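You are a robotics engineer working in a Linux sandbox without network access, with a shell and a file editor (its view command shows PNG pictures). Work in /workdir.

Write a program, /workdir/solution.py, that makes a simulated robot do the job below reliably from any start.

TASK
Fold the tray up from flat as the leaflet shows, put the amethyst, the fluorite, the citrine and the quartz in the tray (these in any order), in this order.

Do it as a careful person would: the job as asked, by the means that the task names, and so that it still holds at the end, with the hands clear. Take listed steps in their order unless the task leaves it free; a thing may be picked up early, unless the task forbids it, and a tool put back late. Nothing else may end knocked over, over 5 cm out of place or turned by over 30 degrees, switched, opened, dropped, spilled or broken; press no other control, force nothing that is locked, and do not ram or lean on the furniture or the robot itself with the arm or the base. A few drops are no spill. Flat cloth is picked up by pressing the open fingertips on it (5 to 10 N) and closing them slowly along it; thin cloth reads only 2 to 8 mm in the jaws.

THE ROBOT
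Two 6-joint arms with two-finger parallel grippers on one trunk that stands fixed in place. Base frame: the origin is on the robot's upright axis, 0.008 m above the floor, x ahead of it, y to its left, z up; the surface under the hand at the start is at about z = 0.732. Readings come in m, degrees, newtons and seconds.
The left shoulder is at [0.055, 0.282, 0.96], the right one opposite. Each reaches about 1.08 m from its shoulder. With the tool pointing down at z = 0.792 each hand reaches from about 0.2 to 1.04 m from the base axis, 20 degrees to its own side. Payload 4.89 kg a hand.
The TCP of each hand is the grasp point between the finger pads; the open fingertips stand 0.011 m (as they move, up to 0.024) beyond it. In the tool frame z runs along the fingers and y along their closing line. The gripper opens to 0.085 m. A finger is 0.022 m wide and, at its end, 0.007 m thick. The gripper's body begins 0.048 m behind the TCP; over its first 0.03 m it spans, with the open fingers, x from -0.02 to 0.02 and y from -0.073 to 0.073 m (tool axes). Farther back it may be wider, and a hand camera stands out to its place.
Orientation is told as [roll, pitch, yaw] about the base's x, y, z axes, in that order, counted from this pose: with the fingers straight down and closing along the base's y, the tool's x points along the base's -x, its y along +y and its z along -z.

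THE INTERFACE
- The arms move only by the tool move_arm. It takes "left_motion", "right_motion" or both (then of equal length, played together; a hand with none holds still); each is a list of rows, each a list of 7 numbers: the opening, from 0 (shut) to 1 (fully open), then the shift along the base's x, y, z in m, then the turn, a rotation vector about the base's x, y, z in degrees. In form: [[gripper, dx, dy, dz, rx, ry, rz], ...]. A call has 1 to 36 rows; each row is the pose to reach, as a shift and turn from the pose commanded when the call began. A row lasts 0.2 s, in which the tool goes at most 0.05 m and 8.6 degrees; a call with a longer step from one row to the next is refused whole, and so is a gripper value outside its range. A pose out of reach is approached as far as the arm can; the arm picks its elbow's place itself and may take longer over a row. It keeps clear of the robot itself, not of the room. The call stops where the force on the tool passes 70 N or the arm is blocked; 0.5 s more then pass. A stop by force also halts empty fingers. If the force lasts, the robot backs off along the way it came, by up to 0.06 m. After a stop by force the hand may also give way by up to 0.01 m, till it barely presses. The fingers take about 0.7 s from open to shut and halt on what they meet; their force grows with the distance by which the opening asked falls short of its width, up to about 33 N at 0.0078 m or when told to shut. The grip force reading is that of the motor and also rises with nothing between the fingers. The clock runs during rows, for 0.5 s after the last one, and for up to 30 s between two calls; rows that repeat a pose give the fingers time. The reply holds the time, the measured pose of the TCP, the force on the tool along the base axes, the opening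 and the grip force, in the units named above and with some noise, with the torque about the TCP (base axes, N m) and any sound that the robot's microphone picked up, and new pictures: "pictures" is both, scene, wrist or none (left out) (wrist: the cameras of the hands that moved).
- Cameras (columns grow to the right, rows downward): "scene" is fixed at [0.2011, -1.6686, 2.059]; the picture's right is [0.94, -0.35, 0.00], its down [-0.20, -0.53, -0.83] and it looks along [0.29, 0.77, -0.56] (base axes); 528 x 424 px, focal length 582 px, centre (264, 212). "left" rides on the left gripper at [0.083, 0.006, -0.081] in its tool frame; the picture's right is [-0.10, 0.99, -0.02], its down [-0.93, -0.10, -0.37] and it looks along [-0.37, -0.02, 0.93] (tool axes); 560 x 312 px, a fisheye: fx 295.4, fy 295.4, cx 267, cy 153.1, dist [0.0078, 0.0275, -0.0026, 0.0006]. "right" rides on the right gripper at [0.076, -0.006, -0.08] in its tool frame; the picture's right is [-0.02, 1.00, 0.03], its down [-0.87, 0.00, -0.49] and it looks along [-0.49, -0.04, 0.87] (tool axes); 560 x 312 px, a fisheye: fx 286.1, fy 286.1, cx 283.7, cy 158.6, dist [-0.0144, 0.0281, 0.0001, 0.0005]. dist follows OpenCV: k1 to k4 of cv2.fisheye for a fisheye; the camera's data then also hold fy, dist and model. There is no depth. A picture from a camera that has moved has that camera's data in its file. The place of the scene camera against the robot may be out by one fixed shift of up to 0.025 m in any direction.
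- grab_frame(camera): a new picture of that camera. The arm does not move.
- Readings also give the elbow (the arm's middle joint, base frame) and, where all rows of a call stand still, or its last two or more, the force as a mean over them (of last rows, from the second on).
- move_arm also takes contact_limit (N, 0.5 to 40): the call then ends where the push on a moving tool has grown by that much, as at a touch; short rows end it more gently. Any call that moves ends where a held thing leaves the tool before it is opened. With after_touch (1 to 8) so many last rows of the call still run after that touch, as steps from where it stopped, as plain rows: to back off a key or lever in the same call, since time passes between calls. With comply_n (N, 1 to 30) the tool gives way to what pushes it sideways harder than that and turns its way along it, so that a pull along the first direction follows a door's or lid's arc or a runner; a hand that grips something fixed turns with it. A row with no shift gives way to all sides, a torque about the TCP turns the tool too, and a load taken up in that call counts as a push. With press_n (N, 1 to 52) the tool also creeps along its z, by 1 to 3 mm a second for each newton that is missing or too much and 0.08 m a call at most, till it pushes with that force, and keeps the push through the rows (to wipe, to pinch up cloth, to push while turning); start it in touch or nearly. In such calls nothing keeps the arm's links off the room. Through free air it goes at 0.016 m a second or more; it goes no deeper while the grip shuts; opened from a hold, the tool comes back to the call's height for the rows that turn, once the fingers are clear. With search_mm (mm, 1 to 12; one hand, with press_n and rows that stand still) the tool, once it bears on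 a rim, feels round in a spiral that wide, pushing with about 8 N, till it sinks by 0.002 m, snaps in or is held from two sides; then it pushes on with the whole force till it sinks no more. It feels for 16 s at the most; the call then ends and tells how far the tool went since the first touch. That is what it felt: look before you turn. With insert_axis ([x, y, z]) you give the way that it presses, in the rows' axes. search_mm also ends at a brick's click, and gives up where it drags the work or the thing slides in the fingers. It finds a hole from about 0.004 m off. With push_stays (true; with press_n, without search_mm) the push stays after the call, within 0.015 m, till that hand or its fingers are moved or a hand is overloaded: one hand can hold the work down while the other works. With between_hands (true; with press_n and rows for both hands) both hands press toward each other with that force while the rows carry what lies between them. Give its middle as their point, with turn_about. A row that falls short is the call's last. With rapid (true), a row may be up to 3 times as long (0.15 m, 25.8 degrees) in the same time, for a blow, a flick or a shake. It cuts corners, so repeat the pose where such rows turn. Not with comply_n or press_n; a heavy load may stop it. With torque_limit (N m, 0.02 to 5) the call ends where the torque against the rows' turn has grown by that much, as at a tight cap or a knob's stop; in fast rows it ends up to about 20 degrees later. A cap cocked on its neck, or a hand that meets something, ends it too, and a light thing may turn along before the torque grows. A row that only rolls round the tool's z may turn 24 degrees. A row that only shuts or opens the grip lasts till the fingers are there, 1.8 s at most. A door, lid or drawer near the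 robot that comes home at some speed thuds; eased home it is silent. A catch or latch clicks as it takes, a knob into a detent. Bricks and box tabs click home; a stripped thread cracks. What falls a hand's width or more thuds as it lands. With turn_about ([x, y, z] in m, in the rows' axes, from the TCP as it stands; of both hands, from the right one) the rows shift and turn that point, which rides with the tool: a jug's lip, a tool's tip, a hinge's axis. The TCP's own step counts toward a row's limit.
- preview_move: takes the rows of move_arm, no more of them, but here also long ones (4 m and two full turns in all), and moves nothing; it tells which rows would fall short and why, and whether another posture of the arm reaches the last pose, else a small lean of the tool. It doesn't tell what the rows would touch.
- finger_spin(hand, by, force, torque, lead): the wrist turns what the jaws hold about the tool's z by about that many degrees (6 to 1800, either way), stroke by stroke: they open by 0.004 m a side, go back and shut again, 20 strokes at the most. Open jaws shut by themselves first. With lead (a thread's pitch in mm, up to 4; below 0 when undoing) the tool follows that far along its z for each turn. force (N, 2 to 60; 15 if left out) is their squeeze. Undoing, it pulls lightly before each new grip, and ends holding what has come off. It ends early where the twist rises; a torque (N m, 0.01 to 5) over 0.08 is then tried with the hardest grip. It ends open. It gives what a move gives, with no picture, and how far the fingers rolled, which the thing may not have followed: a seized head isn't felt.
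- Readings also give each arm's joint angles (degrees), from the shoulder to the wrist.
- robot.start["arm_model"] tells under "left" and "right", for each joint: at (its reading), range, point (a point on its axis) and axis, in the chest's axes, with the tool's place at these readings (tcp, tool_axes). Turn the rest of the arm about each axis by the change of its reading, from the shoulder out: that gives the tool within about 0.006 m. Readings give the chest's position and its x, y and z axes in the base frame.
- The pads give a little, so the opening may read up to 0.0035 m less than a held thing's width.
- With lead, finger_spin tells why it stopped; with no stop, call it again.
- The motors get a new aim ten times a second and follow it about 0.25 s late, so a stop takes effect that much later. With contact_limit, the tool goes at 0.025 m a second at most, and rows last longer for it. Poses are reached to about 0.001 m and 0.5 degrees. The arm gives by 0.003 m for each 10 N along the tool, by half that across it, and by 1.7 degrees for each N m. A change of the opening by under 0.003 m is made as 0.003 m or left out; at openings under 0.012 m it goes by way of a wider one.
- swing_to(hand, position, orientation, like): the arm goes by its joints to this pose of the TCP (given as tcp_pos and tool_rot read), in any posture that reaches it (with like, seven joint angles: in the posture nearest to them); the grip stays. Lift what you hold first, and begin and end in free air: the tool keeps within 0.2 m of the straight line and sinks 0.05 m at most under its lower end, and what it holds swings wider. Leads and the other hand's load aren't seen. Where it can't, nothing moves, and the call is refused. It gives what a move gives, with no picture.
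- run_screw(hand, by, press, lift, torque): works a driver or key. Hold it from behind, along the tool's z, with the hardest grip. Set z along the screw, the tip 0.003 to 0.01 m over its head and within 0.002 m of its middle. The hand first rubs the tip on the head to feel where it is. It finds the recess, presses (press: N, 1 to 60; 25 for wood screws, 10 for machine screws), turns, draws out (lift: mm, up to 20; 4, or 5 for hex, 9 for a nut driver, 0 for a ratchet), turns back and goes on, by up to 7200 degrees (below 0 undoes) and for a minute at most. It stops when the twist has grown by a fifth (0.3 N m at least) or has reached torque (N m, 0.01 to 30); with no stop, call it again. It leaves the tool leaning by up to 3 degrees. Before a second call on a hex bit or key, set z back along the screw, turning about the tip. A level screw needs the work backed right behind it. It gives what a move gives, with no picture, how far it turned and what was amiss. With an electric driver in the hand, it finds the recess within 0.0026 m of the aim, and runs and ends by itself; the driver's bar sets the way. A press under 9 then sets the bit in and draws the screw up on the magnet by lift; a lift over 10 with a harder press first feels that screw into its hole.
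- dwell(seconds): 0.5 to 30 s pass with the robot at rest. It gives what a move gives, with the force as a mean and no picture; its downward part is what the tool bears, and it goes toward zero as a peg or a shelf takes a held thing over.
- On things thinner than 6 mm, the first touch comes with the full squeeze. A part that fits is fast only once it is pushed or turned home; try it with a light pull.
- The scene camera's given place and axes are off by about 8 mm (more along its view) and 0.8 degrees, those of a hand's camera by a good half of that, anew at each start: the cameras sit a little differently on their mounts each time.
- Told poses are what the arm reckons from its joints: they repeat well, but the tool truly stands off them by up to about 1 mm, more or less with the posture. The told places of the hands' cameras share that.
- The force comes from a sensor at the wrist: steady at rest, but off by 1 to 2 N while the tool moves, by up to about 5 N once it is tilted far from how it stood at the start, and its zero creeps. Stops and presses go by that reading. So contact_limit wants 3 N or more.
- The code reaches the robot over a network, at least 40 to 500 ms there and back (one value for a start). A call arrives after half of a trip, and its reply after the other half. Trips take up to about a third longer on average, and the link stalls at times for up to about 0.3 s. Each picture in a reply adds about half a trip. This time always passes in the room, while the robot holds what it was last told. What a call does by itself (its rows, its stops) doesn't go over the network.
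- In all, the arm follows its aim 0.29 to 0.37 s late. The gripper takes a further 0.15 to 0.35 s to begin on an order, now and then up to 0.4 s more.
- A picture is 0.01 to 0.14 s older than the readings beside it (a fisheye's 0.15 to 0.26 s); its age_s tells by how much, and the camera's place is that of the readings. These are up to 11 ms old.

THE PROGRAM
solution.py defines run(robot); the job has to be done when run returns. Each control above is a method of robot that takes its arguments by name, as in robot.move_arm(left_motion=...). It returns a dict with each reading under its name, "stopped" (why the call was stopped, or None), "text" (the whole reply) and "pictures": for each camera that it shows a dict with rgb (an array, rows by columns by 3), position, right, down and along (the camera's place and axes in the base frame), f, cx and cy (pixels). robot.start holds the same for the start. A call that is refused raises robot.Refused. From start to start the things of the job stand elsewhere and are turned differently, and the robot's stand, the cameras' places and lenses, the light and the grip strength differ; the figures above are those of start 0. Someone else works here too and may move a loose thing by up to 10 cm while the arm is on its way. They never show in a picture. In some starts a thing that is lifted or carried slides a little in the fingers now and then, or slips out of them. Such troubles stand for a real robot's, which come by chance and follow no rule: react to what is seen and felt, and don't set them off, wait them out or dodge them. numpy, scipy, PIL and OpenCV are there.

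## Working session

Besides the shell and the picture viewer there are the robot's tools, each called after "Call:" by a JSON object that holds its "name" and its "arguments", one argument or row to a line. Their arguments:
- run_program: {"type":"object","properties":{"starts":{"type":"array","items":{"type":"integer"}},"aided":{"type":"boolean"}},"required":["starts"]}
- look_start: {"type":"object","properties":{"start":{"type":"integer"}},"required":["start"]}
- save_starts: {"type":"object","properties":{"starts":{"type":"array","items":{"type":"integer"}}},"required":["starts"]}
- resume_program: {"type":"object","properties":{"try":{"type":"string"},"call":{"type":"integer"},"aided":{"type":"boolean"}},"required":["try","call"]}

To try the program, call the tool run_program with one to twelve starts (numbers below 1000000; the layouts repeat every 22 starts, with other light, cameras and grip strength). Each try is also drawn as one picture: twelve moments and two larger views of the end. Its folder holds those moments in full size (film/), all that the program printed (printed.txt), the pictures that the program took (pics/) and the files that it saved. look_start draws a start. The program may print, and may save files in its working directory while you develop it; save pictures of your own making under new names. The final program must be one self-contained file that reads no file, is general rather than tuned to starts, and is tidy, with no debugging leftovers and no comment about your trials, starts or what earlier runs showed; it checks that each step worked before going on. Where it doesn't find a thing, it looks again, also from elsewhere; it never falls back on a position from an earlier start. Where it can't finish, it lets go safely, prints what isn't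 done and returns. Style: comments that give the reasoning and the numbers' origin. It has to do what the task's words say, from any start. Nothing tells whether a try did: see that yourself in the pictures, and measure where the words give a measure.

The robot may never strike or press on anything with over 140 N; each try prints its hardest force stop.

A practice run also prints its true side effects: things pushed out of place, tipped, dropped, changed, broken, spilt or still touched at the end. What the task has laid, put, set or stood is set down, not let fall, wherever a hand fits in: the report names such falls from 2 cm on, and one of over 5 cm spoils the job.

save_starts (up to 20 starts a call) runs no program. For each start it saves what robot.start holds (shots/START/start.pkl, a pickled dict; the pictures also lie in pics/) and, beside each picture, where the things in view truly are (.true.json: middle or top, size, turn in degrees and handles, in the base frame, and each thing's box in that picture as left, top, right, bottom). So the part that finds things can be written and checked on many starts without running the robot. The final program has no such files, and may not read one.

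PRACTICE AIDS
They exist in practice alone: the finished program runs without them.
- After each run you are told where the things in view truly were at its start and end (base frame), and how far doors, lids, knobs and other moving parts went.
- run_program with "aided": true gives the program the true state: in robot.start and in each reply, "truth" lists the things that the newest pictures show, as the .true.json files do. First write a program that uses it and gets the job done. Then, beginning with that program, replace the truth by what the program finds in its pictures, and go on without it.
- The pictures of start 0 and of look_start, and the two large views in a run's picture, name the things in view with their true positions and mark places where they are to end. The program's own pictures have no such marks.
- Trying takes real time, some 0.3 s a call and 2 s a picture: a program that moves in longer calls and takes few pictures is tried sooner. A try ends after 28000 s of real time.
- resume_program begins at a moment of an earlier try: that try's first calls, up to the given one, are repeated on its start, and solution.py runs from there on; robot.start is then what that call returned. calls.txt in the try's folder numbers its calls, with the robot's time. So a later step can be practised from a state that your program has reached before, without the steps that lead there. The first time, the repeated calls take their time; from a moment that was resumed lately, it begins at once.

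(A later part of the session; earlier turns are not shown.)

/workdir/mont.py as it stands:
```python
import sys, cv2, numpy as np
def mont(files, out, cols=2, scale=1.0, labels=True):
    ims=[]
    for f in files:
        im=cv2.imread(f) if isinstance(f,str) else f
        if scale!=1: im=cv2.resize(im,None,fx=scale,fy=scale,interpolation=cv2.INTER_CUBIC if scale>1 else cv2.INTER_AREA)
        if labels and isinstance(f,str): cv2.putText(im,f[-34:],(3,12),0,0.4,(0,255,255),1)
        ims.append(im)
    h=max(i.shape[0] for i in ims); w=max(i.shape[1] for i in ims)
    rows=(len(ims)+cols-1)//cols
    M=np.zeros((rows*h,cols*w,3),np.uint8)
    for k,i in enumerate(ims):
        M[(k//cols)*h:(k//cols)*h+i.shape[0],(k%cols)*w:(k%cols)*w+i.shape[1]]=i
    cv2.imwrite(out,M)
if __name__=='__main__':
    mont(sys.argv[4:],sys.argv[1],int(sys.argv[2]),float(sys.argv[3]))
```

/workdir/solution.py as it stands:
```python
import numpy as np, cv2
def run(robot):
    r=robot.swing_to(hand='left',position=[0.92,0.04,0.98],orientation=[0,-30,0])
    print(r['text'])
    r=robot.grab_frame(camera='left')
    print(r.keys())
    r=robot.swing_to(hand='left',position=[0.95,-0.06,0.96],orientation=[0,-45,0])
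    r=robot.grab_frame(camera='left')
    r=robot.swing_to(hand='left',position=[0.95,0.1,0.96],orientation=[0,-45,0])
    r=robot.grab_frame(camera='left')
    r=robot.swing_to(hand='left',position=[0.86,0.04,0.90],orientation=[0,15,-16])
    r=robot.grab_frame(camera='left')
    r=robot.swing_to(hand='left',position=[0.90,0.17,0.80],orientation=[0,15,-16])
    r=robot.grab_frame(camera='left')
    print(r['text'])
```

View /workdir/tmp/a.png

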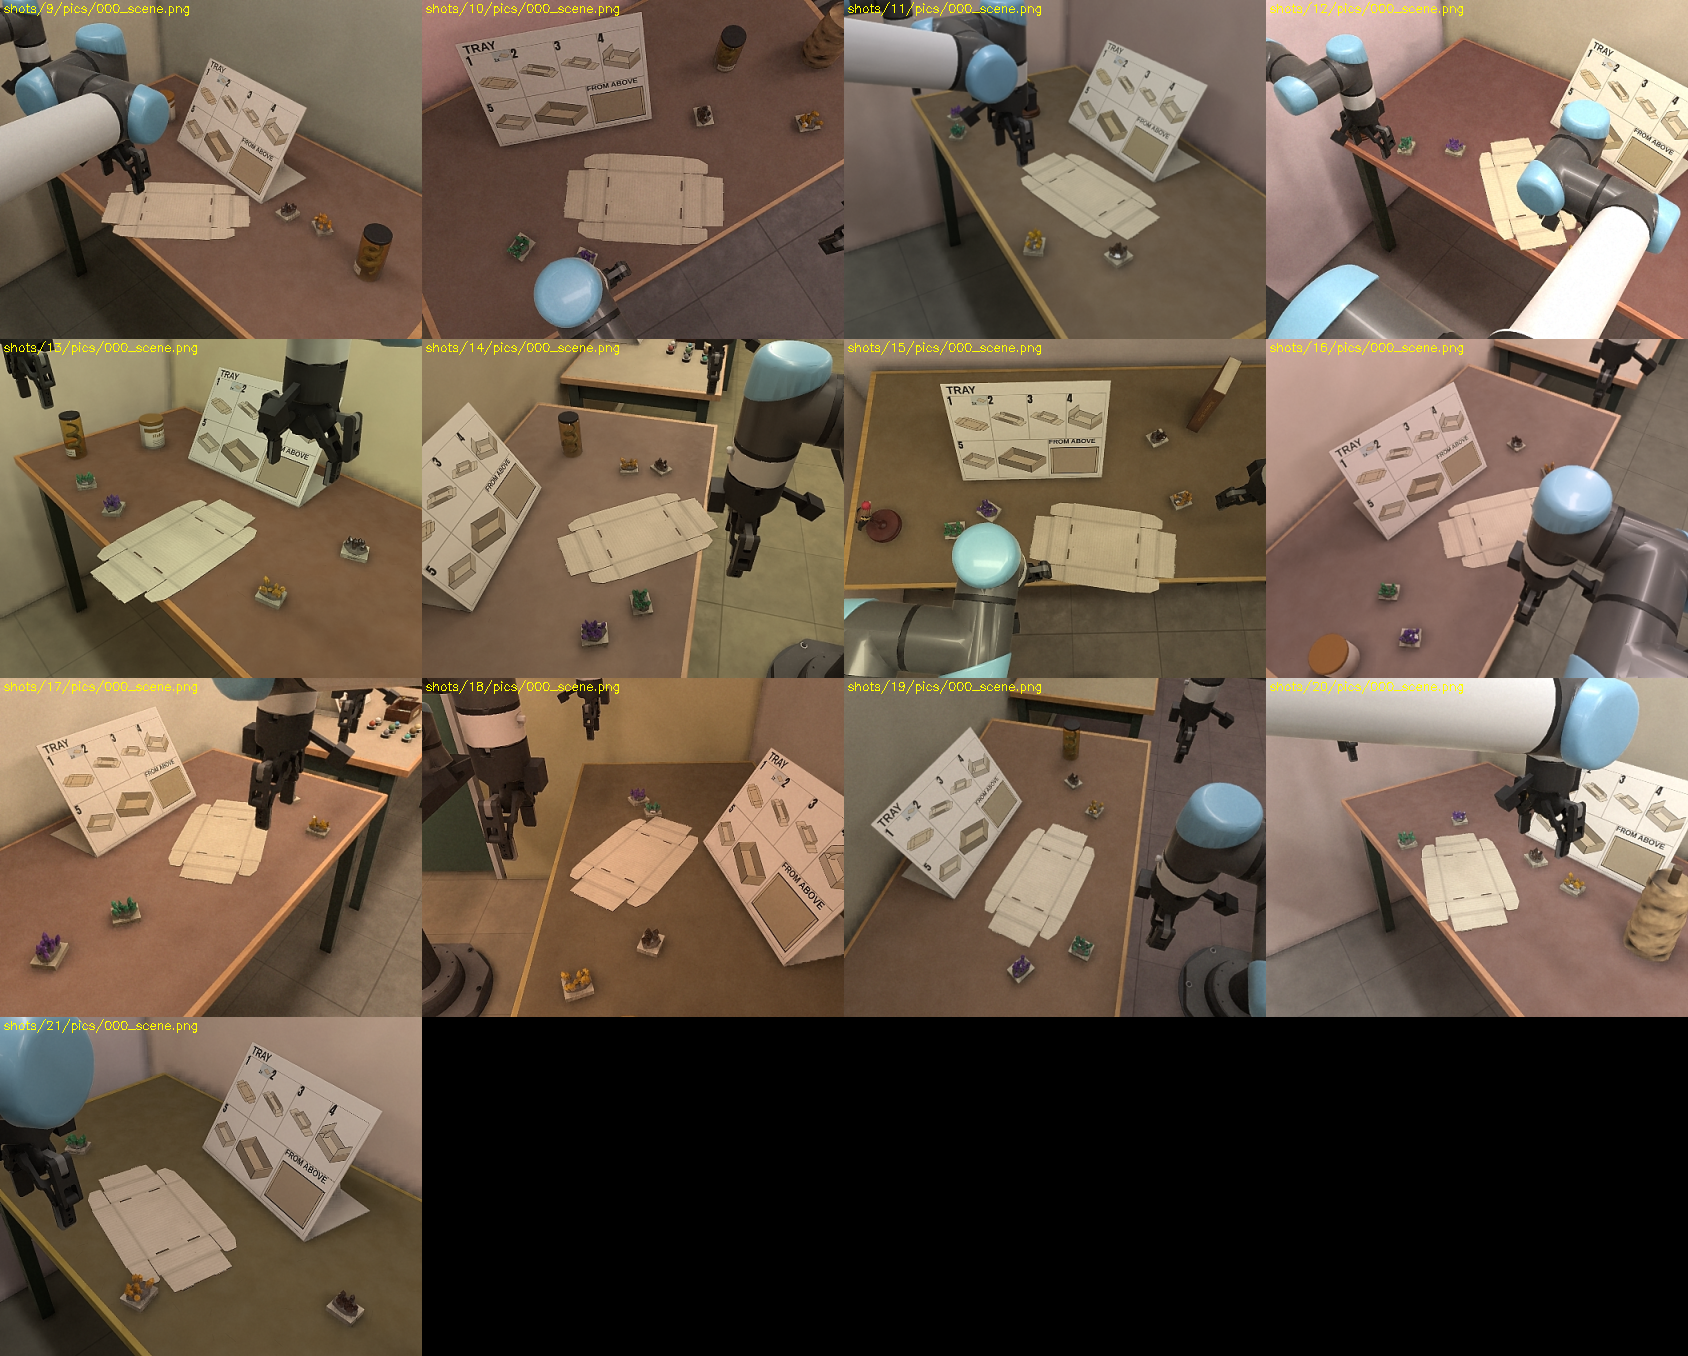

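Call:
{"name": "run_program", "arguments": {
  "starts": [0],
  "aided": true
}}

```text
start 0: the program crashed; ended at 6 s after 7 calls; force stops 0; side effects: none; picture: runs/004_start0/film.png
truly, at the start (base frame, m): tray middle [0.842, 0.043, 0.733], turned -106.0 degrees; amethyst middle [0.997, 0.379, 0.753], turned 118.0 degrees; tray inside top [0.846, 0.042, 0.735], turned -106.0 degrees; fluorite middle [0.695, 0.186, 0.754], turned 96.0 degrees; citrine middle [0.824, -0.307, 0.754], turned 114.0 degrees; quartz middle [0.724, -0.272, 0.752], turned 90.0 degrees; tray left front ear middle [0.79, 0.194, 0.733], turned to 0.0 degrees (shut 90.0, open 0.0); tray right inner wall middle [0.791, -0.131, 0.733], turned to 0.0 degrees (shut 90.0, open 0.0); tray left inner wall middle [0.892, 0.218, 0.733], turned to 0.0 degrees (shut 90.0, open 0.0); tray left wall top middle [0.885, 0.192, 0.733], turned to 0.0 degrees (shut 90.0, open 0.0); tray right wall top middle [0.799, -0.105, 0.733], turned to 0.0 degrees (shut 90.0, open 0.0); tray left outer wall middle [0.877, 0.166, 0.733], turned to 0.0 degrees (shut 90.0, open 0.0); tray front wall middle [0.752, 0.069, 0.733], turned to 0.0 degrees (shut 90.0, open 0.0); tray right front ear middle [0.717, -0.057, 0.733], turned to 0.0 degrees (shut 90.0, open 0.0); tray right outer wall middle [0.807, -0.079, 0.733], turned to 0.0 degrees (shut 90.0, open 0.0); tray right back ear middle [0.894, -0.108, 0.733], turned to 0.0 degrees (shut 90.0, open 0.0)
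truly, at the end (base frame, m): tray middle [0.842, 0.043, 0.733], turned -106.0 degrees; amethyst middle [0.997, 0.379, 0.753], turned 118.0 degrees; tray inside top [0.846, 0.042, 0.735], turned -106.0 degrees; fluorite middle [0.695, 0.186, 0.754], turned 96.0 degrees; citrine middle [0.824, -0.307, 0.754], turned 114.0 degrees; quartz middle [0.724, -0.272, 0.752], turned 90.0 degrees; tray left back ear middle [0.966, 0.143, 0.733], turned to 0.0 degrees (shut 90.0, open 0.0); tray back wall middle [0.931, 0.017, 0.733], turned to 0.0 degrees (shut 90.0, open 0.0); tray left outer wall middle [0.877, 0.166, 0.733], turned to 0.0 degrees (shut 90.0, open 0.0); tray left wall top middle [0.885, 0.192, 0.733], turned to 0.0 degrees (shut 90.0, open 0.0); tray left inner wall middle [0.892, 0.218, 0.733], turned to 0.0 degrees (shut 90.0, open 0.0); tray leaflet middle [1.119, -0.047, 0.865], turned -88.0 degrees; tray left front ear middle [0.79, 0.194, 0.733], turned to 0.0 degrees (shut 90.0, open 0.0); tray front wall middle [0.752, 0.069, 0.733], turned to 0.0 degrees (shut 90.0, open 0.0); tray right inner wall middle [0.791, -0.131, 0.733], turned to 0.0 degrees (shut 90.0, open 0.0); tray right back ear middle [0.894, -0.108, 0.733], turned to 0.0 degrees (shut 90.0, open 0.0)
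truly, parts that move: tray left front ear turns from 90 (shut) to 0 (open) degrees: 0 at the start, 0 to 0 on the way, 0 at the end; tray right inner wall turns from 90 (shut) to 0 (open) degrees: 0 at the start, 0 to 0 on the way, 0 at the end; tray left inner wall turns from 90 (shut) to 0 (open) degrees: 0 at the start, 0 to 0 on the way, 0 at the end; tray left wall top turns from 90 (shut) to 0 (open) degrees: 0 at the start, 0 to 0 on the way, 0 at the end; tray right wall top turns from 90 (shut) to 0 (open) degrees: 0 at the start, 0 to 0 on the way, 0 at the end; tray left outer wall turns from 90 (shut) to 0 (open) degrees: 0 at the start, 0 to 0 on the way, 0 at the end; tray front wall turns from 90 (shut) to 0 (open) degrees: 0 at the start, 0 to 0 on the way, 0 at the end; tray right front ear turns from 90 (shut) to 0 (open) degrees: 0 at the start, 0 to 0 on the way, 0 at the end
clock: 1.8
left_tcp_pos: [0.9197, 0.0399, 0.9795]
left_tool_rot: [0.1, -29.8, 0.0]
left_contact_force: [-0.7, 1.7, -0.5]
left_moment: [-0.2, -0.09, -0.14]
left_grip_width: 0.0851
left_grip_force: 0.2
left_joint angles: [17.9, 54.5, 0.0, 44.9, 128.0, 98.9, 15.7]
left_elbow: [0.387, 0.3058, 1.2069]
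right_tcp_pos: [0.7068, -0.2571, 0.9949]
right_tool_rot: [0.0, 0.0, -0.1]
right_contact_force: [-0.1, -0.6, 0.1]
right_moment: [0.07, -0.01, 0.0]
right_grip_width: 0.0851
right_grip_force: 0.1
right_joint angles: [2.6, 24.7, 0.0, 81.6, 106.2, 90.0, 2.6]
right_elbow: [0.2369, -0.405, 1.346]
chest position: [-0.0001, 0.0001, 0.96]
chest axes: [[1.0, -0.0003, 0.0], [0.0003, 1.0, 0.0], [0.0, 0.0, 1.0]]
dict_keys(['stopped', 'text', 'taken', 'truth', 'pictures'])
Traceback (most recent call last):
  File "solution.py", line 11, in run
    r=robot.swing_to(hand='left',position=[0.86,0.04,0.90],orientation=[0,15,-16])
Refused: it found no way there; nothing moved
```

```bash
cd /workdir && ls runs/004_start0 runs/004_start0/*/ && cat runs/004_start0/calls.txt && python3 mont.py tmp/a.png 2 1.7 runs/004_start0/pics/00[1-9]*_left.png; grep -h -o '{"name": "tray leaflet[^}]*}' runs/004_start0/pics/*.true.json | head -1
```

```text
runs/004_start0:
calls.txt
film
film.png
pics
printed.txt
solution.py

runs/004_start0/film/:
00_0s.png
01_0s.png
02_0s.png
03_6s.png
04_6s.png
05_6s.png
06_6s.png
07_6s.png
08_6s.png
09_6s.png
10_6s.png
11_6s.png

runs/004_start0/pics/:
000_left.json
000_left.png
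000_right.json
000_right.png
000_scene.json
000_scene.png
002_left.json
002_left.png
004_left.json
004_left.png
007_left.json
007_left.png
1 1.8 s swing_to
2 2.0 s grab_frame
3 3.5 s swing_to
4 3.8 s grab_frame
5 5.6 s swing_to
6 5.8 s grab_framegrep: runs/004_start0/pics/*.true.json: No such file or directory
```

View /workdir/tmp/a.png

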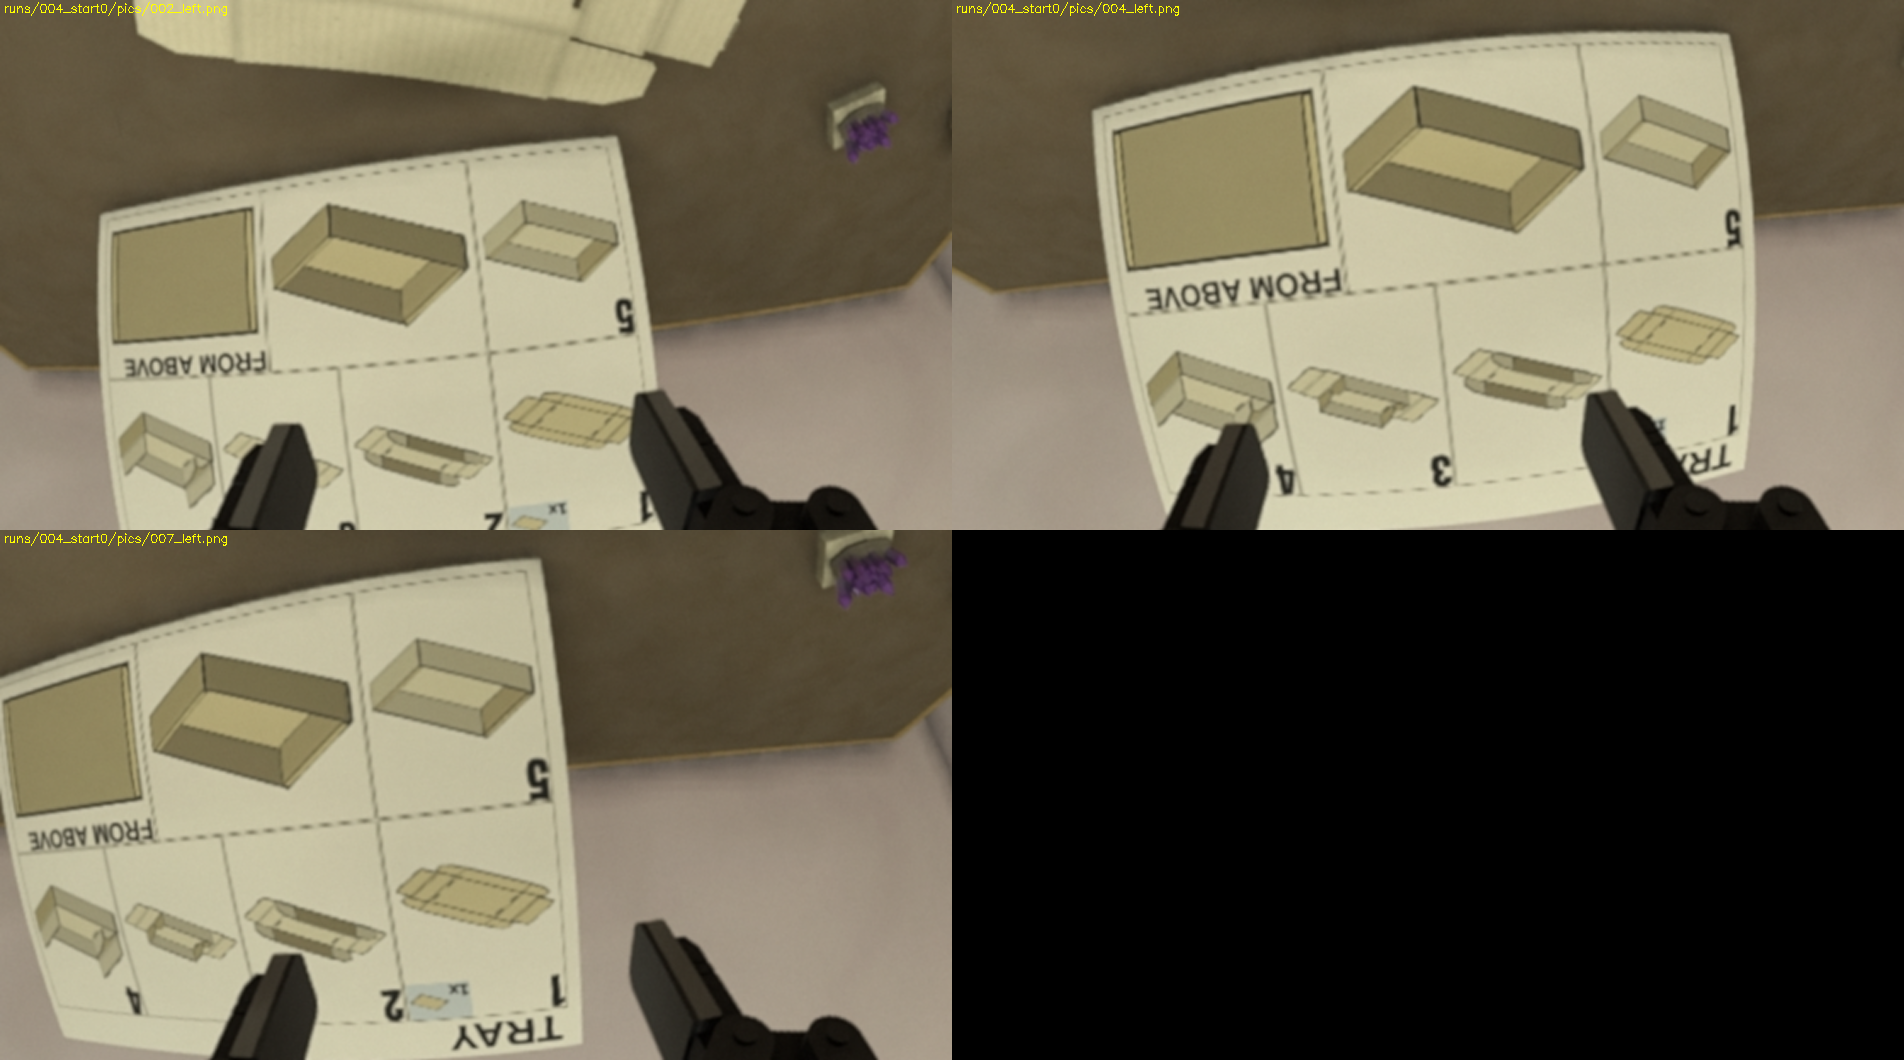

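View /workdir/runs/004_start0/film.png

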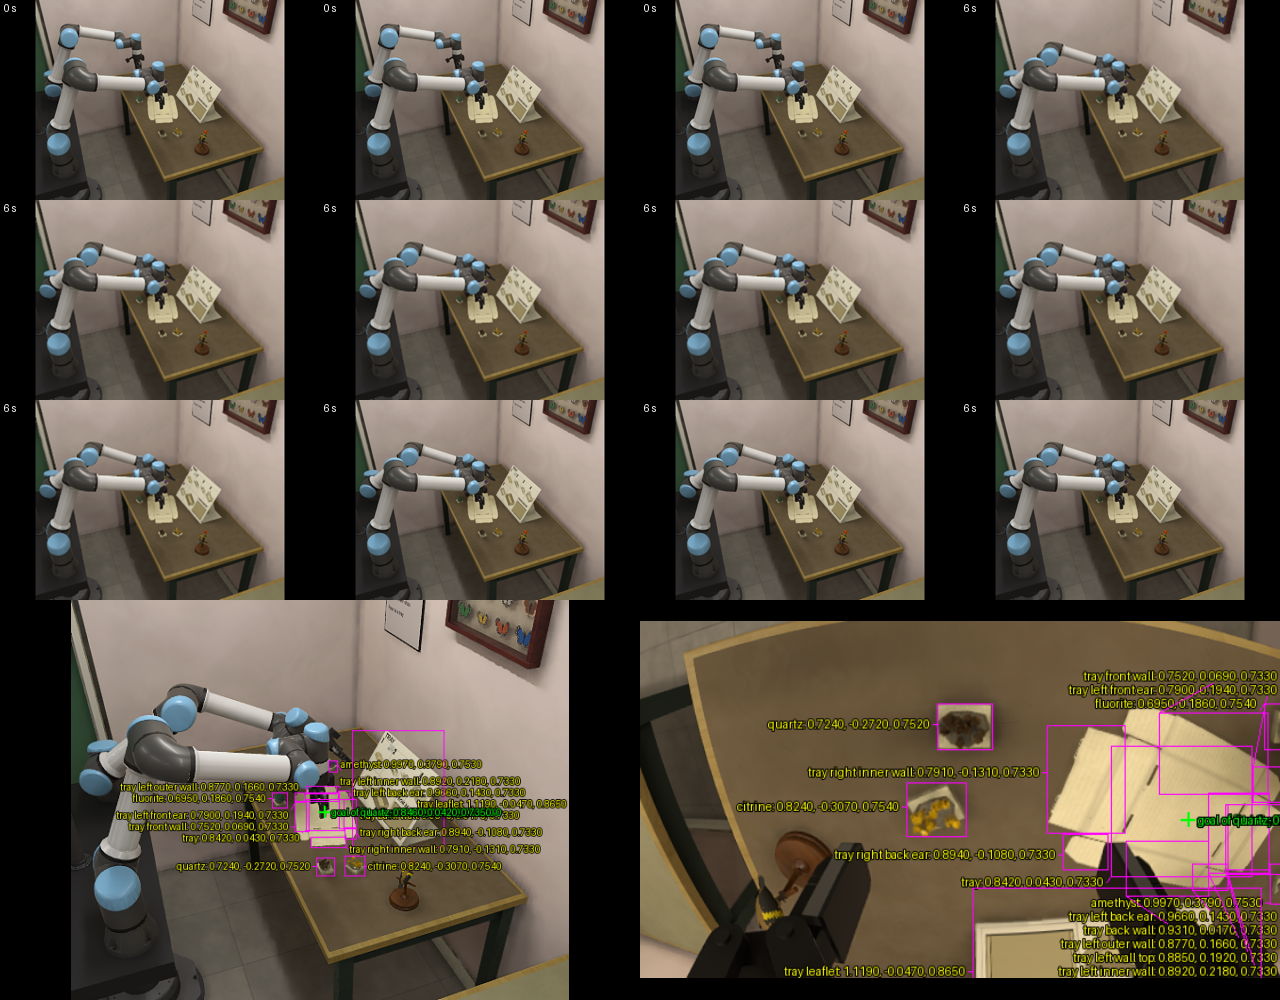

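```bash
cd /workdir && mkdir -p dev
cat > dev/base0.py <<'EOF'
import numpy as np, cv2, json, pickle
from scipy.spatial.transform import Rotation as Rot
R0=np.diag([-1.,1,-1]); Z=np.array([0,0,1.])
def unit(v): v=np.asarray(v,float); return v/np.linalg.norm(v)
def rot(axis,deg): return Rot.from_rotvec(unit(axis)*np.radians(deg)).as_matrix()
def tip_len(g): return 0.011+np.sqrt(0.0575**2-(g*0.0425-0.0055)**2)-0.044
def frame(z,x):
    z=unit(z); x=unit(np.asarray(x,float)-z*np.dot(x,z)); return np.column_stack([x,np.cross(z,x),z])
class Rig:
    def __init__(s,robot):
        s.robot=robot; s.last=robot.start; s.cmd={}; s.T={}
        s.note(robot.start)
        for h in ('left','right'):
            s.cmd[h]=s.meas(h)+(min(1,s.last[h+'_grip_width']/0.085),)
            if s.cmd[h][2]<0.02: s.cmd[h]=s.cmd[h][:2]+(0,)
    def note(s,r):
        t=r.get('truth')
        if t:
            if isinstance(t,dict): t=t.get('things',t)
            s.fresh=set()
            for x in t: s.T[x['name']]=x; s.fresh.add(x['name'])
    def meas(s,h):
        return np.array(s.last[h+'_tcp_pos']),Rot.from_euler('xyz',s.last[h+'_tool_rot'],degrees=True).as_matrix()@R0
    def sync(s,h): s.cmd[h]=s.meas(h)+(s.cmd[h][2],)
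    def force(s,h): return np.array(s.last[h+'_contact_force'])
    def tip(s,h):
        p,R=s.meas(h); return p+R[:,2]*tip_len(s.cmd[h][2])
    def path(s,h,wps,speed):
        out=[]; p0,Ra,g0=s.cmd[h]
        for p,R,g in wps:
            rv=Rot.from_matrix(R@Ra.T).as_rotvec()
            n=max(1,int(np.ceil(np.linalg.norm(p-p0)/(min(speed*0.2,0.048))-1e-6)),int(np.ceil(np.degrees(np.linalg.norm(rv))/8.0)))
            for k in range(1,n+1):
                t=k/n; out.append((p0+(p-p0)*t,Rot.from_rotvec(rv*t).as_matrix()@Ra,g0+(g-g0)*t))
            p0,Ra,g0=p,R,g
        return out
    def move(s,speed=0.2,hold=0,left=None,right=None,**kw):
        P={h:s.path(h,w,speed) for h,w in (('left',left),('right',right)) if w}
        n=max(len(p) for p in P.values())+hold
        for p in P.values(): p+= [p[-1]]*(n-len(p))
        for i in range(0,n,36):
            args={}
            for h,p in P.items():
                p0,Ra,_=s.cmd[h]
                args[h+'_motion']=[[float(np.clip(g,0,1))]+list(map(float,q-p0))+list(map(float,Rot.from_matrix(R@Ra.T).as_rotvec(degrees=True))) for q,R,g in p[i:i+36]]
            r=s.robot.move_arm(**args,**kw); s.last=r; s.note(r)
            for h,p in P.items(): s.cmd[h]=p[i:i+36][-1]
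            extra=[l for l in r['text'].split('\n') if not l.startswith(('left_','right_','chest','clock'))]
            if extra: print('   >>',extra)
            if r['stopped'] or 'press_n' in kw:
                for h in P: s.sync(h)
                if r['stopped']: break
        return r
    def go(s,h,wps,**kw): return s.move(**{h:wps},**kw)
    def snap(s,c='scene'):
        r=s.robot.grab_frame(camera=c); s.note(r); return r['pictures'][c]
    def rep(s,tag=''):
        ab=lambda n:''.join(w[0] for w in n.split()[1:])
        a=' '.join(f"{ab(n)}={t['now']:.0f}" for n,t in sorted(s.T.items()) if 'now' in t and n in s.fresh and abs(t['now'])>0.5)
        t=s.T['tray']
        print(f"{tag} t={s.last['clock']:.0f} FL={s.force('left')} FR={s.force('right')} tray={t['centre']},{t['yaw']},{t['tilt']} | {a}")
def at(tip,R,g=0,off=(0,0,0)):
    return (np.asarray(tip,float)-R@(np.array([0,0,tip_len(g)])+off),R,g)
def true_frame(rig):
    t=rig.T['tray']; c=np.array(t['centre']); 
    a=np.radians(t['yaw']); U=np.array([np.cos(a),np.sin(a),0])
    if 'tray left inner wall' in rig.fresh and 'tray right inner wall' in rig.fresh:
        d=np.array(rig.T['tray left inner wall']['pivot'])-rig.T['tray right inner wall']['pivot']; d[2]=0; U=unit(d)
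    if U[1]<0: U=-U
    return c,U,np.cross(Z,U)
EOF
cat > dev/e1.py <<'EOF'
def run(robot):
    rig=Rig(robot)
    print(type(robot.start['truth']))
    c,U,V=true_frame(rig)   # U to the left, V toward the robot
    c[2]-=0.0015
    P=lambda u,v,z:c+U*u+V*v+Z*z
    RL=frame(-Z*np.cos(0.5)-U*np.sin(0.5),V)
    RR=frame(-Z,V)
    rig.move(left=[at(P(0.06,0,0.1),RL),at(P(0.06,0,0.02),RL)],right=[at(P(-0.03,0.14,0.1),RR),at(P(-0.03,0.14,0.012),RR)],hold=2)
    rig.rep('above'); print(rig.tip('left')-c,rig.tip('right')-c)
    rig.go('right',[at(P(-0.03,0.14,-0.01),RR)],speed=0.01,contact_limit=3)
    rig.rep('touch'); print(rig.tip('right')-c)
    rig.last=robot.dwell(seconds=0.5); rig.rep('dw'); print(rig.tip('right')-c)
    zt=(rig.tip('right')-c)[2]
    rig.go('left',[at(P(0.06,0,-0.01),RL)],speed=0.01,contact_limit=3)
    rig.rep('touchL'); print(rig.tip('left')-c)
    rig.go('left',[rig.cmd['left']],hold=5,press_n=15,push_stays=True)
    rig.rep('pressL'); print(rig.tip('left')-c)
    rig.go('right',[at(P(-0.03,0.14,zt+0.001),RR)],hold=2)
    rig.rep('up'); print(rig.tip('right')-c)
    rig.go('right',[at(P(-0.03,0.12,zt+0.001),RR)],speed=0.005,contact_limit=3)
    rig.rep('edge'); q=rig.tip('right')-c; print(q@U,q@V,q[2])
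    rig.snap('right'); rig.rep('snap')
    r0=q@V-0.011-0.069
    for th in [5,10,20,30,40,50,60]:
        a=np.radians(th); r=r0-0.0007
        rig.go('right',[at(P(-0.03,0.069+0.011+r*np.cos(a),zt+0.001+r*np.sin(a)),RR)],speed=0.02)
        rig.rep(f'arc{th}'); q=rig.tip('right')-c; print(q@U,q@V,q[2])
    rig.snap('right'); rig.snap('scene');rig.rep('snap')
    rig.go('right',[at(P(-0.03,0.15,0.05),RR)],speed=0.05)
    rig.snap('right'); rig.rep('released')
EOF
cat dev/base0.py dev/e1.py > solution.py
```

```text
(no output)
```

Call:
{"name": "run_program", "arguments": {
  "starts": [4],
  "aided": true
}}

```text
start 4: the program ran to its end; ended at 29 s after 19 calls; force stops 0; side effects: mn tray is still touched; picture: runs/005_start4/film.png
truly, at the start (base frame, m): tray middle [0.788, -0.093, 0.746], turned 81.0 degrees; amethyst middle [1.011, 0.222, 0.768], turned 131.0 degrees; tray inside top [0.784, -0.093, 0.748], turned 81.0 degrees; fluorite middle [0.834, 0.25, 0.769], turned -133.0 degrees; citrine middle [0.706, -0.409, 0.768], turned 65.0 degrees; quartz middle [0.984, -0.117, 0.765], turned -99.0 degrees; tray left back ear middle [0.677, -0.207, 0.746], turned to 0.0 degrees (shut 90.0, open 0.0); tray right back ear middle [0.719, 0.05, 0.746], turned to 0.0 degrees (shut 90.0, open 0.0); tray left inner wall middle [0.759, -0.273, 0.746], turned to 0.0 degrees (shut 90.0, open 0.0); tray left wall top middle [0.764, -0.246, 0.746], turned to 0.0 degrees (shut 90.0, open 0.0); tray left outer wall middle [0.768, -0.219, 0.746], turned to 0.0 degrees (shut 90.0, open 0.0); tray back wall middle [0.696, -0.078, 0.746], turned to 0.0 degrees (shut 90.0, open 0.0); tray right inner wall middle [0.817, 0.086, 0.746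], turned to 0.0 degrees (shut 90.0, open 0.0); tray right wall top middle [0.813, 0.06, 0.746], turned to 0.0 degrees (shut 90.0, open 0.0); tray right outer wall middle [0.809, 0.033, 0.746], turned to 0.0 degrees (shut 90.0, open 0.0); tray left front ear middle [0.858, -0.237, 0.746], turned to 0.0 degrees (shut 90.0, open 0.0)
truly, at the end (base frame, m): tray middle [0.789, -0.096, 0.746], turned 81.0 degrees; amethyst middle [1.011, 0.222, 0.768], turned 131.0 degrees; tray inside top [0.785, -0.096, 0.748], turned 81.0 degrees; fluorite middle [0.834, 0.25, 0.769], turned -133.0 degrees; citrine middle [0.706, -0.409, 0.768], turned 65.0 degrees; quartz middle [0.984, -0.117, 0.765], turned -99.0 degrees; tray right outer wall middle [0.809, 0.03, 0.746], turned to 0.0 degrees (shut 90.0, open 0.0); tray right wall top middle [0.814, 0.057, 0.746], turned to -0.0 degrees (shut 90.0, open 0.0); tray back wall middle [0.697, -0.081, 0.746], turned to 0.1 degrees (shut 90.0, open 0.0); tray right back ear middle [0.719, 0.047, 0.746], turned to 0.0 degrees (shut 90.0, open 0.0); tray right front ear middle [0.9, 0.018, 0.746], turned to 0.0 degrees (shut 90.0, open 0.0); tray right inner wall middle [0.818, 0.083, 0.746], turned to -0.0 degrees (shut 90.0, open 0.0); tray front wall middle [0.881, -0.111, 0.746], turned to 0.0 degrees (shut 90.0, open 0.0); tray left back ear middle [0.678, -0.21, 0.746], turned to 0.0 degrees (shut 90.0, open 0.0); tray left outer wall middle [0.769, -0.222, 0.746], turned to 0.0 degrees (shut 90.0, open 0.0); tray left wall top middle [0.765, -0.249, 0.746], turned to -0.0 degrees (shut 90.0, open 0.0)
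truly, parts that move: tray left back ear turns from 90 (shut) to 0 (open) degrees: 0 at the start, 0 to 0 on the way, 0 at the end; tray right back ear turns from 90 (shut) to 0 (open) degrees: 0 at the start, 0 to 0 on the way, 0 at the end; tray left inner wall turns from 90 (shut) to 0 (open) degrees: 0 at the start, 0 to 0 on the way, 0 at the end; tray left wall top turns from 90 (shut) to 0 (open) degrees: 0 at the start, 0 to 0 on the way, -0 at the end; tray left outer wall turns from 90 (shut) to 0 (open) degrees: 0 at the start, 0 to 0 on the way, 0 at the end; tray back wall turns from 90 (shut) to 0 (open) degrees: 0 at the start, 0 to 0.1 on the way, 0.1 at the end; tray right inner wall turns from 90 (shut) to 0 (open) degrees: 0 at the start, 0 to 0 on the way, -0 at the end; tray right wall top turns from 90 (shut) to 0 (open) degrees: 0 at the start, 0 to 0 on the way, -0 at the end
 joints allow a turn about the tool's z of: [140.0, -200.0]"]
up t=13 FL=[-0.7  7.4 14.4] FR=[-0.1  0.   0. ] tray=[0.789, -0.096, 0.746],81.0,0 | 
[-0.14355823 -0.00680669  0.00176368]
   >> ["right joints allow a turn about the tool's z of: [150.0, -200.0]", "stopped in row 17 (right hand): the force on the tool changed by as much as was asked; the commanded pose now lies on the row's line, as far along as the tool got"]
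edge t=17 FL=[-0.5  6.8 14.4] FR=[0.5 0.6 0.2] tray=[0.789, -0.096, 0.746],81.0,0 | 
-0.029642037386563885 0.12612838416011776 0.0017636848290489837
snap t=17 FL=[-0.5  6.8 14.4] FR=[0.5 0.6 0.2] tray=[0.789, -0.096, 0.746],81.0,0 | 
   >> ["right joints allow a turn about the tool's z of: [150.0, -200.0]"]
arc5 t=19 FL=[-0.6  6.6 14.4] FR=[ 0.2  0.5 -0.7] tray=[0.789, -0.096, 0.746],81.0,0 | 
-0.029825786399470765 0.1253468573647215 0.005263795571133989
   >> ["right joints allow a turn about the tool's z of: [150.0, -200.0]"]
arc10 t=20 FL=[ 0.   6.6 13.9] FR=[-0.1  0.2 -0.4] tray=[0.789, -0.096, 0.746],81.0,0 | 
-0.029795420182074824 0.12454120365943548 0.008663795571133948
   >> ["right joints allow a turn about the tool's z of: [150.0, -200.0]"]
arc20 t=21 FL=[-0.5  6.4 14. ] FR=[ 0.   0.8 -0.4] tray=[0.789, -0.096, 0.746],81.0,0 | 
-0.029965996529834227 0.1225290388825044 0.016063684829049074
   >> ["right joints allow a turn about the tool's z of: [150.0, -200.0]"]
arc30 t=22 FL=[-0.6  6.7 14.3] FR=[-0.3 -0.2 -0.4] tray=[0.789, -0.096, 0.746],81.0,0 | 
-0.030323982153622885 0.11847650067889032 0.023963795571133928
   >> ["right joints allow a turn about the tool's z of: [150.0, -200.0]"]
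arc40 t=23 FL=[-0.2  6.2 14.3] FR=[ 0.   0.2 -0.8] tray=[0.789, -0.096, 0.746],81.0,0 | 
-0.030697632580217626 0.11460725191933882 0.030463684829049043
   >> ["right joints allow a turn about the tool's z of: [150.0, -200.0]"]
arc50 t=25 FL=[-0.2  6.7 14.5] FR=[-0.4  0.1 -0.7] tray=[0.789, -0.096, 0.746],81.0,0 | 
-0.030501201111437646 0.10906636618887366 0.03616368482904897
   >> ["right joints allow a turn about the tool's z of: [150.0, -200.0]"]
arc60 t=26 FL=[-0.5  6.3 14.2] FR=[-0.5  0.6 -0.2] tray=[0.789, -0.096, 0.746],81.0,0 | 
-0.029980230694238573 0.10215994961988481 0.03956368482904904
snap t=26 FL=[-0.5  6.3 14.2] FR=[-0.5  0.6 -0.2] tray=[0.789, -0.096, 0.746],81.0,0 | 
   >> ["right joints allow a turn about the tool's z of: [140.0, -200.0]"]
released t=28 FL=[ 0.1  6.1 14.1] FR=[ 0.4 -0.1  0.2] tray=[0.789, -0.096, 0.746],81.0,0 |
```

```bash
cd /workdir && head -20 runs/005_start4/printed.txt | cut -c1-400; ls runs/005_start4/pics runs/005_start4/film; python3 mont.py tmp/a.png 2 1.5 $(ls runs/005_start4/pics/*.png | tail -4)
```

```text
<class 'list'>
   >> ["left joints allow a turn about the tool's z of: [180.0, -170.0]", "right joints allow a turn about the tool's z of: [140.0, -200.0]"]
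above t=4 FL=[0.3 0.8 0. ] FR=[-0.1 -0.3  0.3] tray=[0.788, -0.093, 0.746],81.0,0 | 
[0.01002026 0.05882684 0.01988056] [-0.14305823 -0.00680669  0.01216368]
   >> ["right joints allow a turn about the tool's z of: [140.0, -200.0]", "stopped in row 8 (right hand): the force on the tool changed by as much as was asked; the commanded pose now lies on the row's line, as far along as the tool got"]
touch t=6 FL=[0.4 0.7 0. ] FR=[-0.4  0.4  0.7] tray=[0.788, -0.093, 0.746],81.0,0 | 
[-0.14315823 -0.00720669  0.00026368]
dw t=7 FL=[0.1 0.6 0. ] FR=[ 0.1  0.3 -0.2] tray=[0.788, -0.093, 0.746],81.0,0 | 
[-0.14315823 -0.00720669  0.00026368]
   >> ["left joints allow a turn about the tool's z of: [180.0, -170.0]", "stopped in row 10 (left hand): the force on the tool changed by as much as was asked; the commanded pose now lies on the row's line, as far along as the tool got"]
touchL t=10 FL=[-0.4  0.6  0.1] FR=[0. 0. 0.] tray=[0.788, -0.093, 0.746],81.0,0 | 
[0.00992026 0.05922684 0.00468056]
   >> ["left joints allow a turn about the tool's z of: [180.0, -170.0]"]
pressL t=12 FL=[-0.9  7.3 14.2] FR=[-0.1  0.3  0. ] tray=[0.789, -0.096, 0.746],81.0,0 | 
[0.01043045 0.05660899 0.00348066]
   >> ["right joints allow a turn about the tool's z of: [140.0, -200.0]"]
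up t=13 FL=[-0.7  7.4 14.4] FR=[-0.1  0.   0. ] tray=[0.789, -0.096, 0.746],81.0,0 | 
[-0.14355823 -0.00680669  0.00176368]
   >> ["right joints allow a turn about the tool's z of: [150.0, -200.0]", "stopped in row 17 (right hand): the force on the tool changed by as much as was asked; the commanded pose now lies on the row's line, as far along as the tool got"]
edge t=17 FL=[-0.5  6.8 14.4] FR=[0.5 0.6 0.2] tray=[0.789, -0.096, 0.746],81.0,0 | 
runs/005_start4/film:
00_0s.png
01_6s.png
02_6s.png
03_12s.png
04_12s.png
05_17s.png
06_17s.png
07_23s.png
08_23s.png
09_26s.png
10_26s.png
11_29s.png

runs/005_start4/pics:
000_left.json
000_left.png
000_right.json
000_right.png
000_scene.json
000_scene.png
011_right.json
011_right.png
020_right.json
020_right.png
021_scene.json
021_scene.png
023_right.json
023_right.png
```

View /workdir/tmp/a.png

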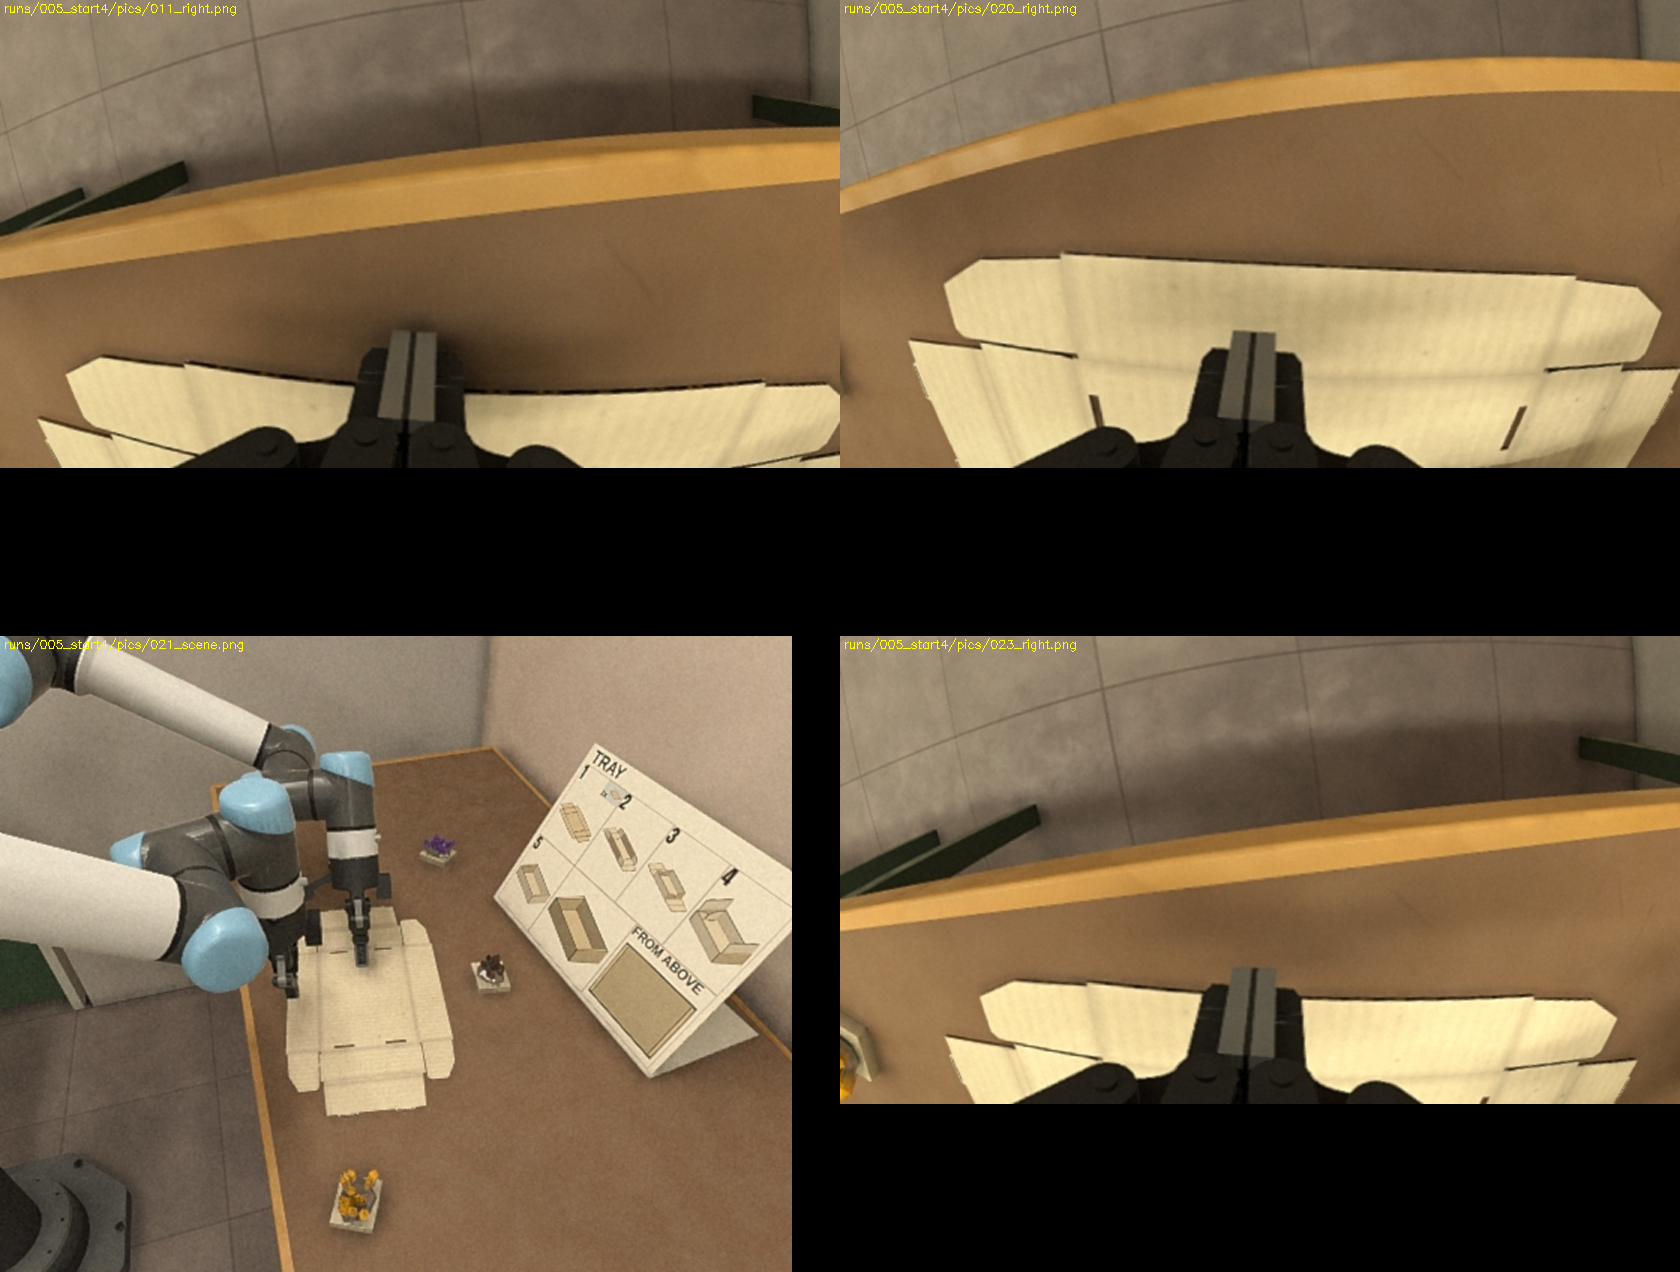

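```bash
cd /workdir && sed -i "s/if not l.startswith(('left_','right_','chest','clock'))\]/if not l.startswith(('left_','right_','chest','clock')) and 'joints allow' not in l and 'changed by as much' not in l]/" dev/base0.py && cat > dev/e1.py <<'EOF'
def run(robot):
    rig=Rig(robot)
    c,U,V=true_frame(rig)   # U to the left, V toward the robot
    c[2]-=0.0015
    P=lambda u,v,z:c+U*u+V*v+Z*z
    def Q(h): q=rig.tip(h)-c; return np.round(np.array([q@U,q@V,q[2]])*1000,1)
    RL=frame(-Z*np.cos(0.5)-U*np.sin(0.5),V)
    RR=frame(-Z,V)
    rig.move(left=[at(P(0.06,0,0.1),RL),at(P(0.06,0,0.02),RL)],right=[at(P(-0.03,0.14,0.1),RR),at(P(-0.03,0.14,0.012),RR)],hold=2)
    rig.go('right',[at(P(-0.03,0.14,-0.01),RR)],speed=0.01,contact_limit=3)
    zt=(rig.tip('right')-c)[2]
    rig.go('left',[at(P(0.06,0,-0.01),RL)],speed=0.01,contact_limit=3)
    rig.rep('touchL'); print(Q('left'))
    try:
        rig.go('left',[rig.cmd['left']],hold=5,press_n=25,push_stays=True,insert_axis=[0,0,-1])
    except robot.Refused as e:
        print(e); rig.go('left',[at(P(0.06,0,-0.003),RL)],speed=0.01)
    rig.rep('pressL'); print(Q('left'))
    rig.go('right',[at(P(0.0,0.135,zt+0.0003),RR)],hold=2)
    rig.rep('up'); print(Q('right'))
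    rig.go('right',[at(P(0.0,0.12,zt+0.0003),RR)],speed=0.005,contact_limit=3)
    rig.rep('edge'); q=rig.tip('right')-c; print(Q('right'))
    r0=q@V-0.011-0.069
    for th in [0,2,5,10,20,30,40,50,60]:
        a=np.radians(th); r=r0-0.002
        rig.go('right',[at(P(0,0.069+0.011+r*np.cos(a),zt+0.0003+r*np.sin(a)),RR)],speed=0.02)
        rig.rep(f'arc{th}'); print(Q('right'))
    rig.snap('right'); rig.snap('scene');rig.rep('snap')
    rig.go('right',[at(P(-0.03,0.15,0.05),RR)],speed=0.05)
    rig.snap('right'); rig.rep('released')
EOF
cat dev/base0.py dev/e1.py > solution.py
```

```text
(no output)
```

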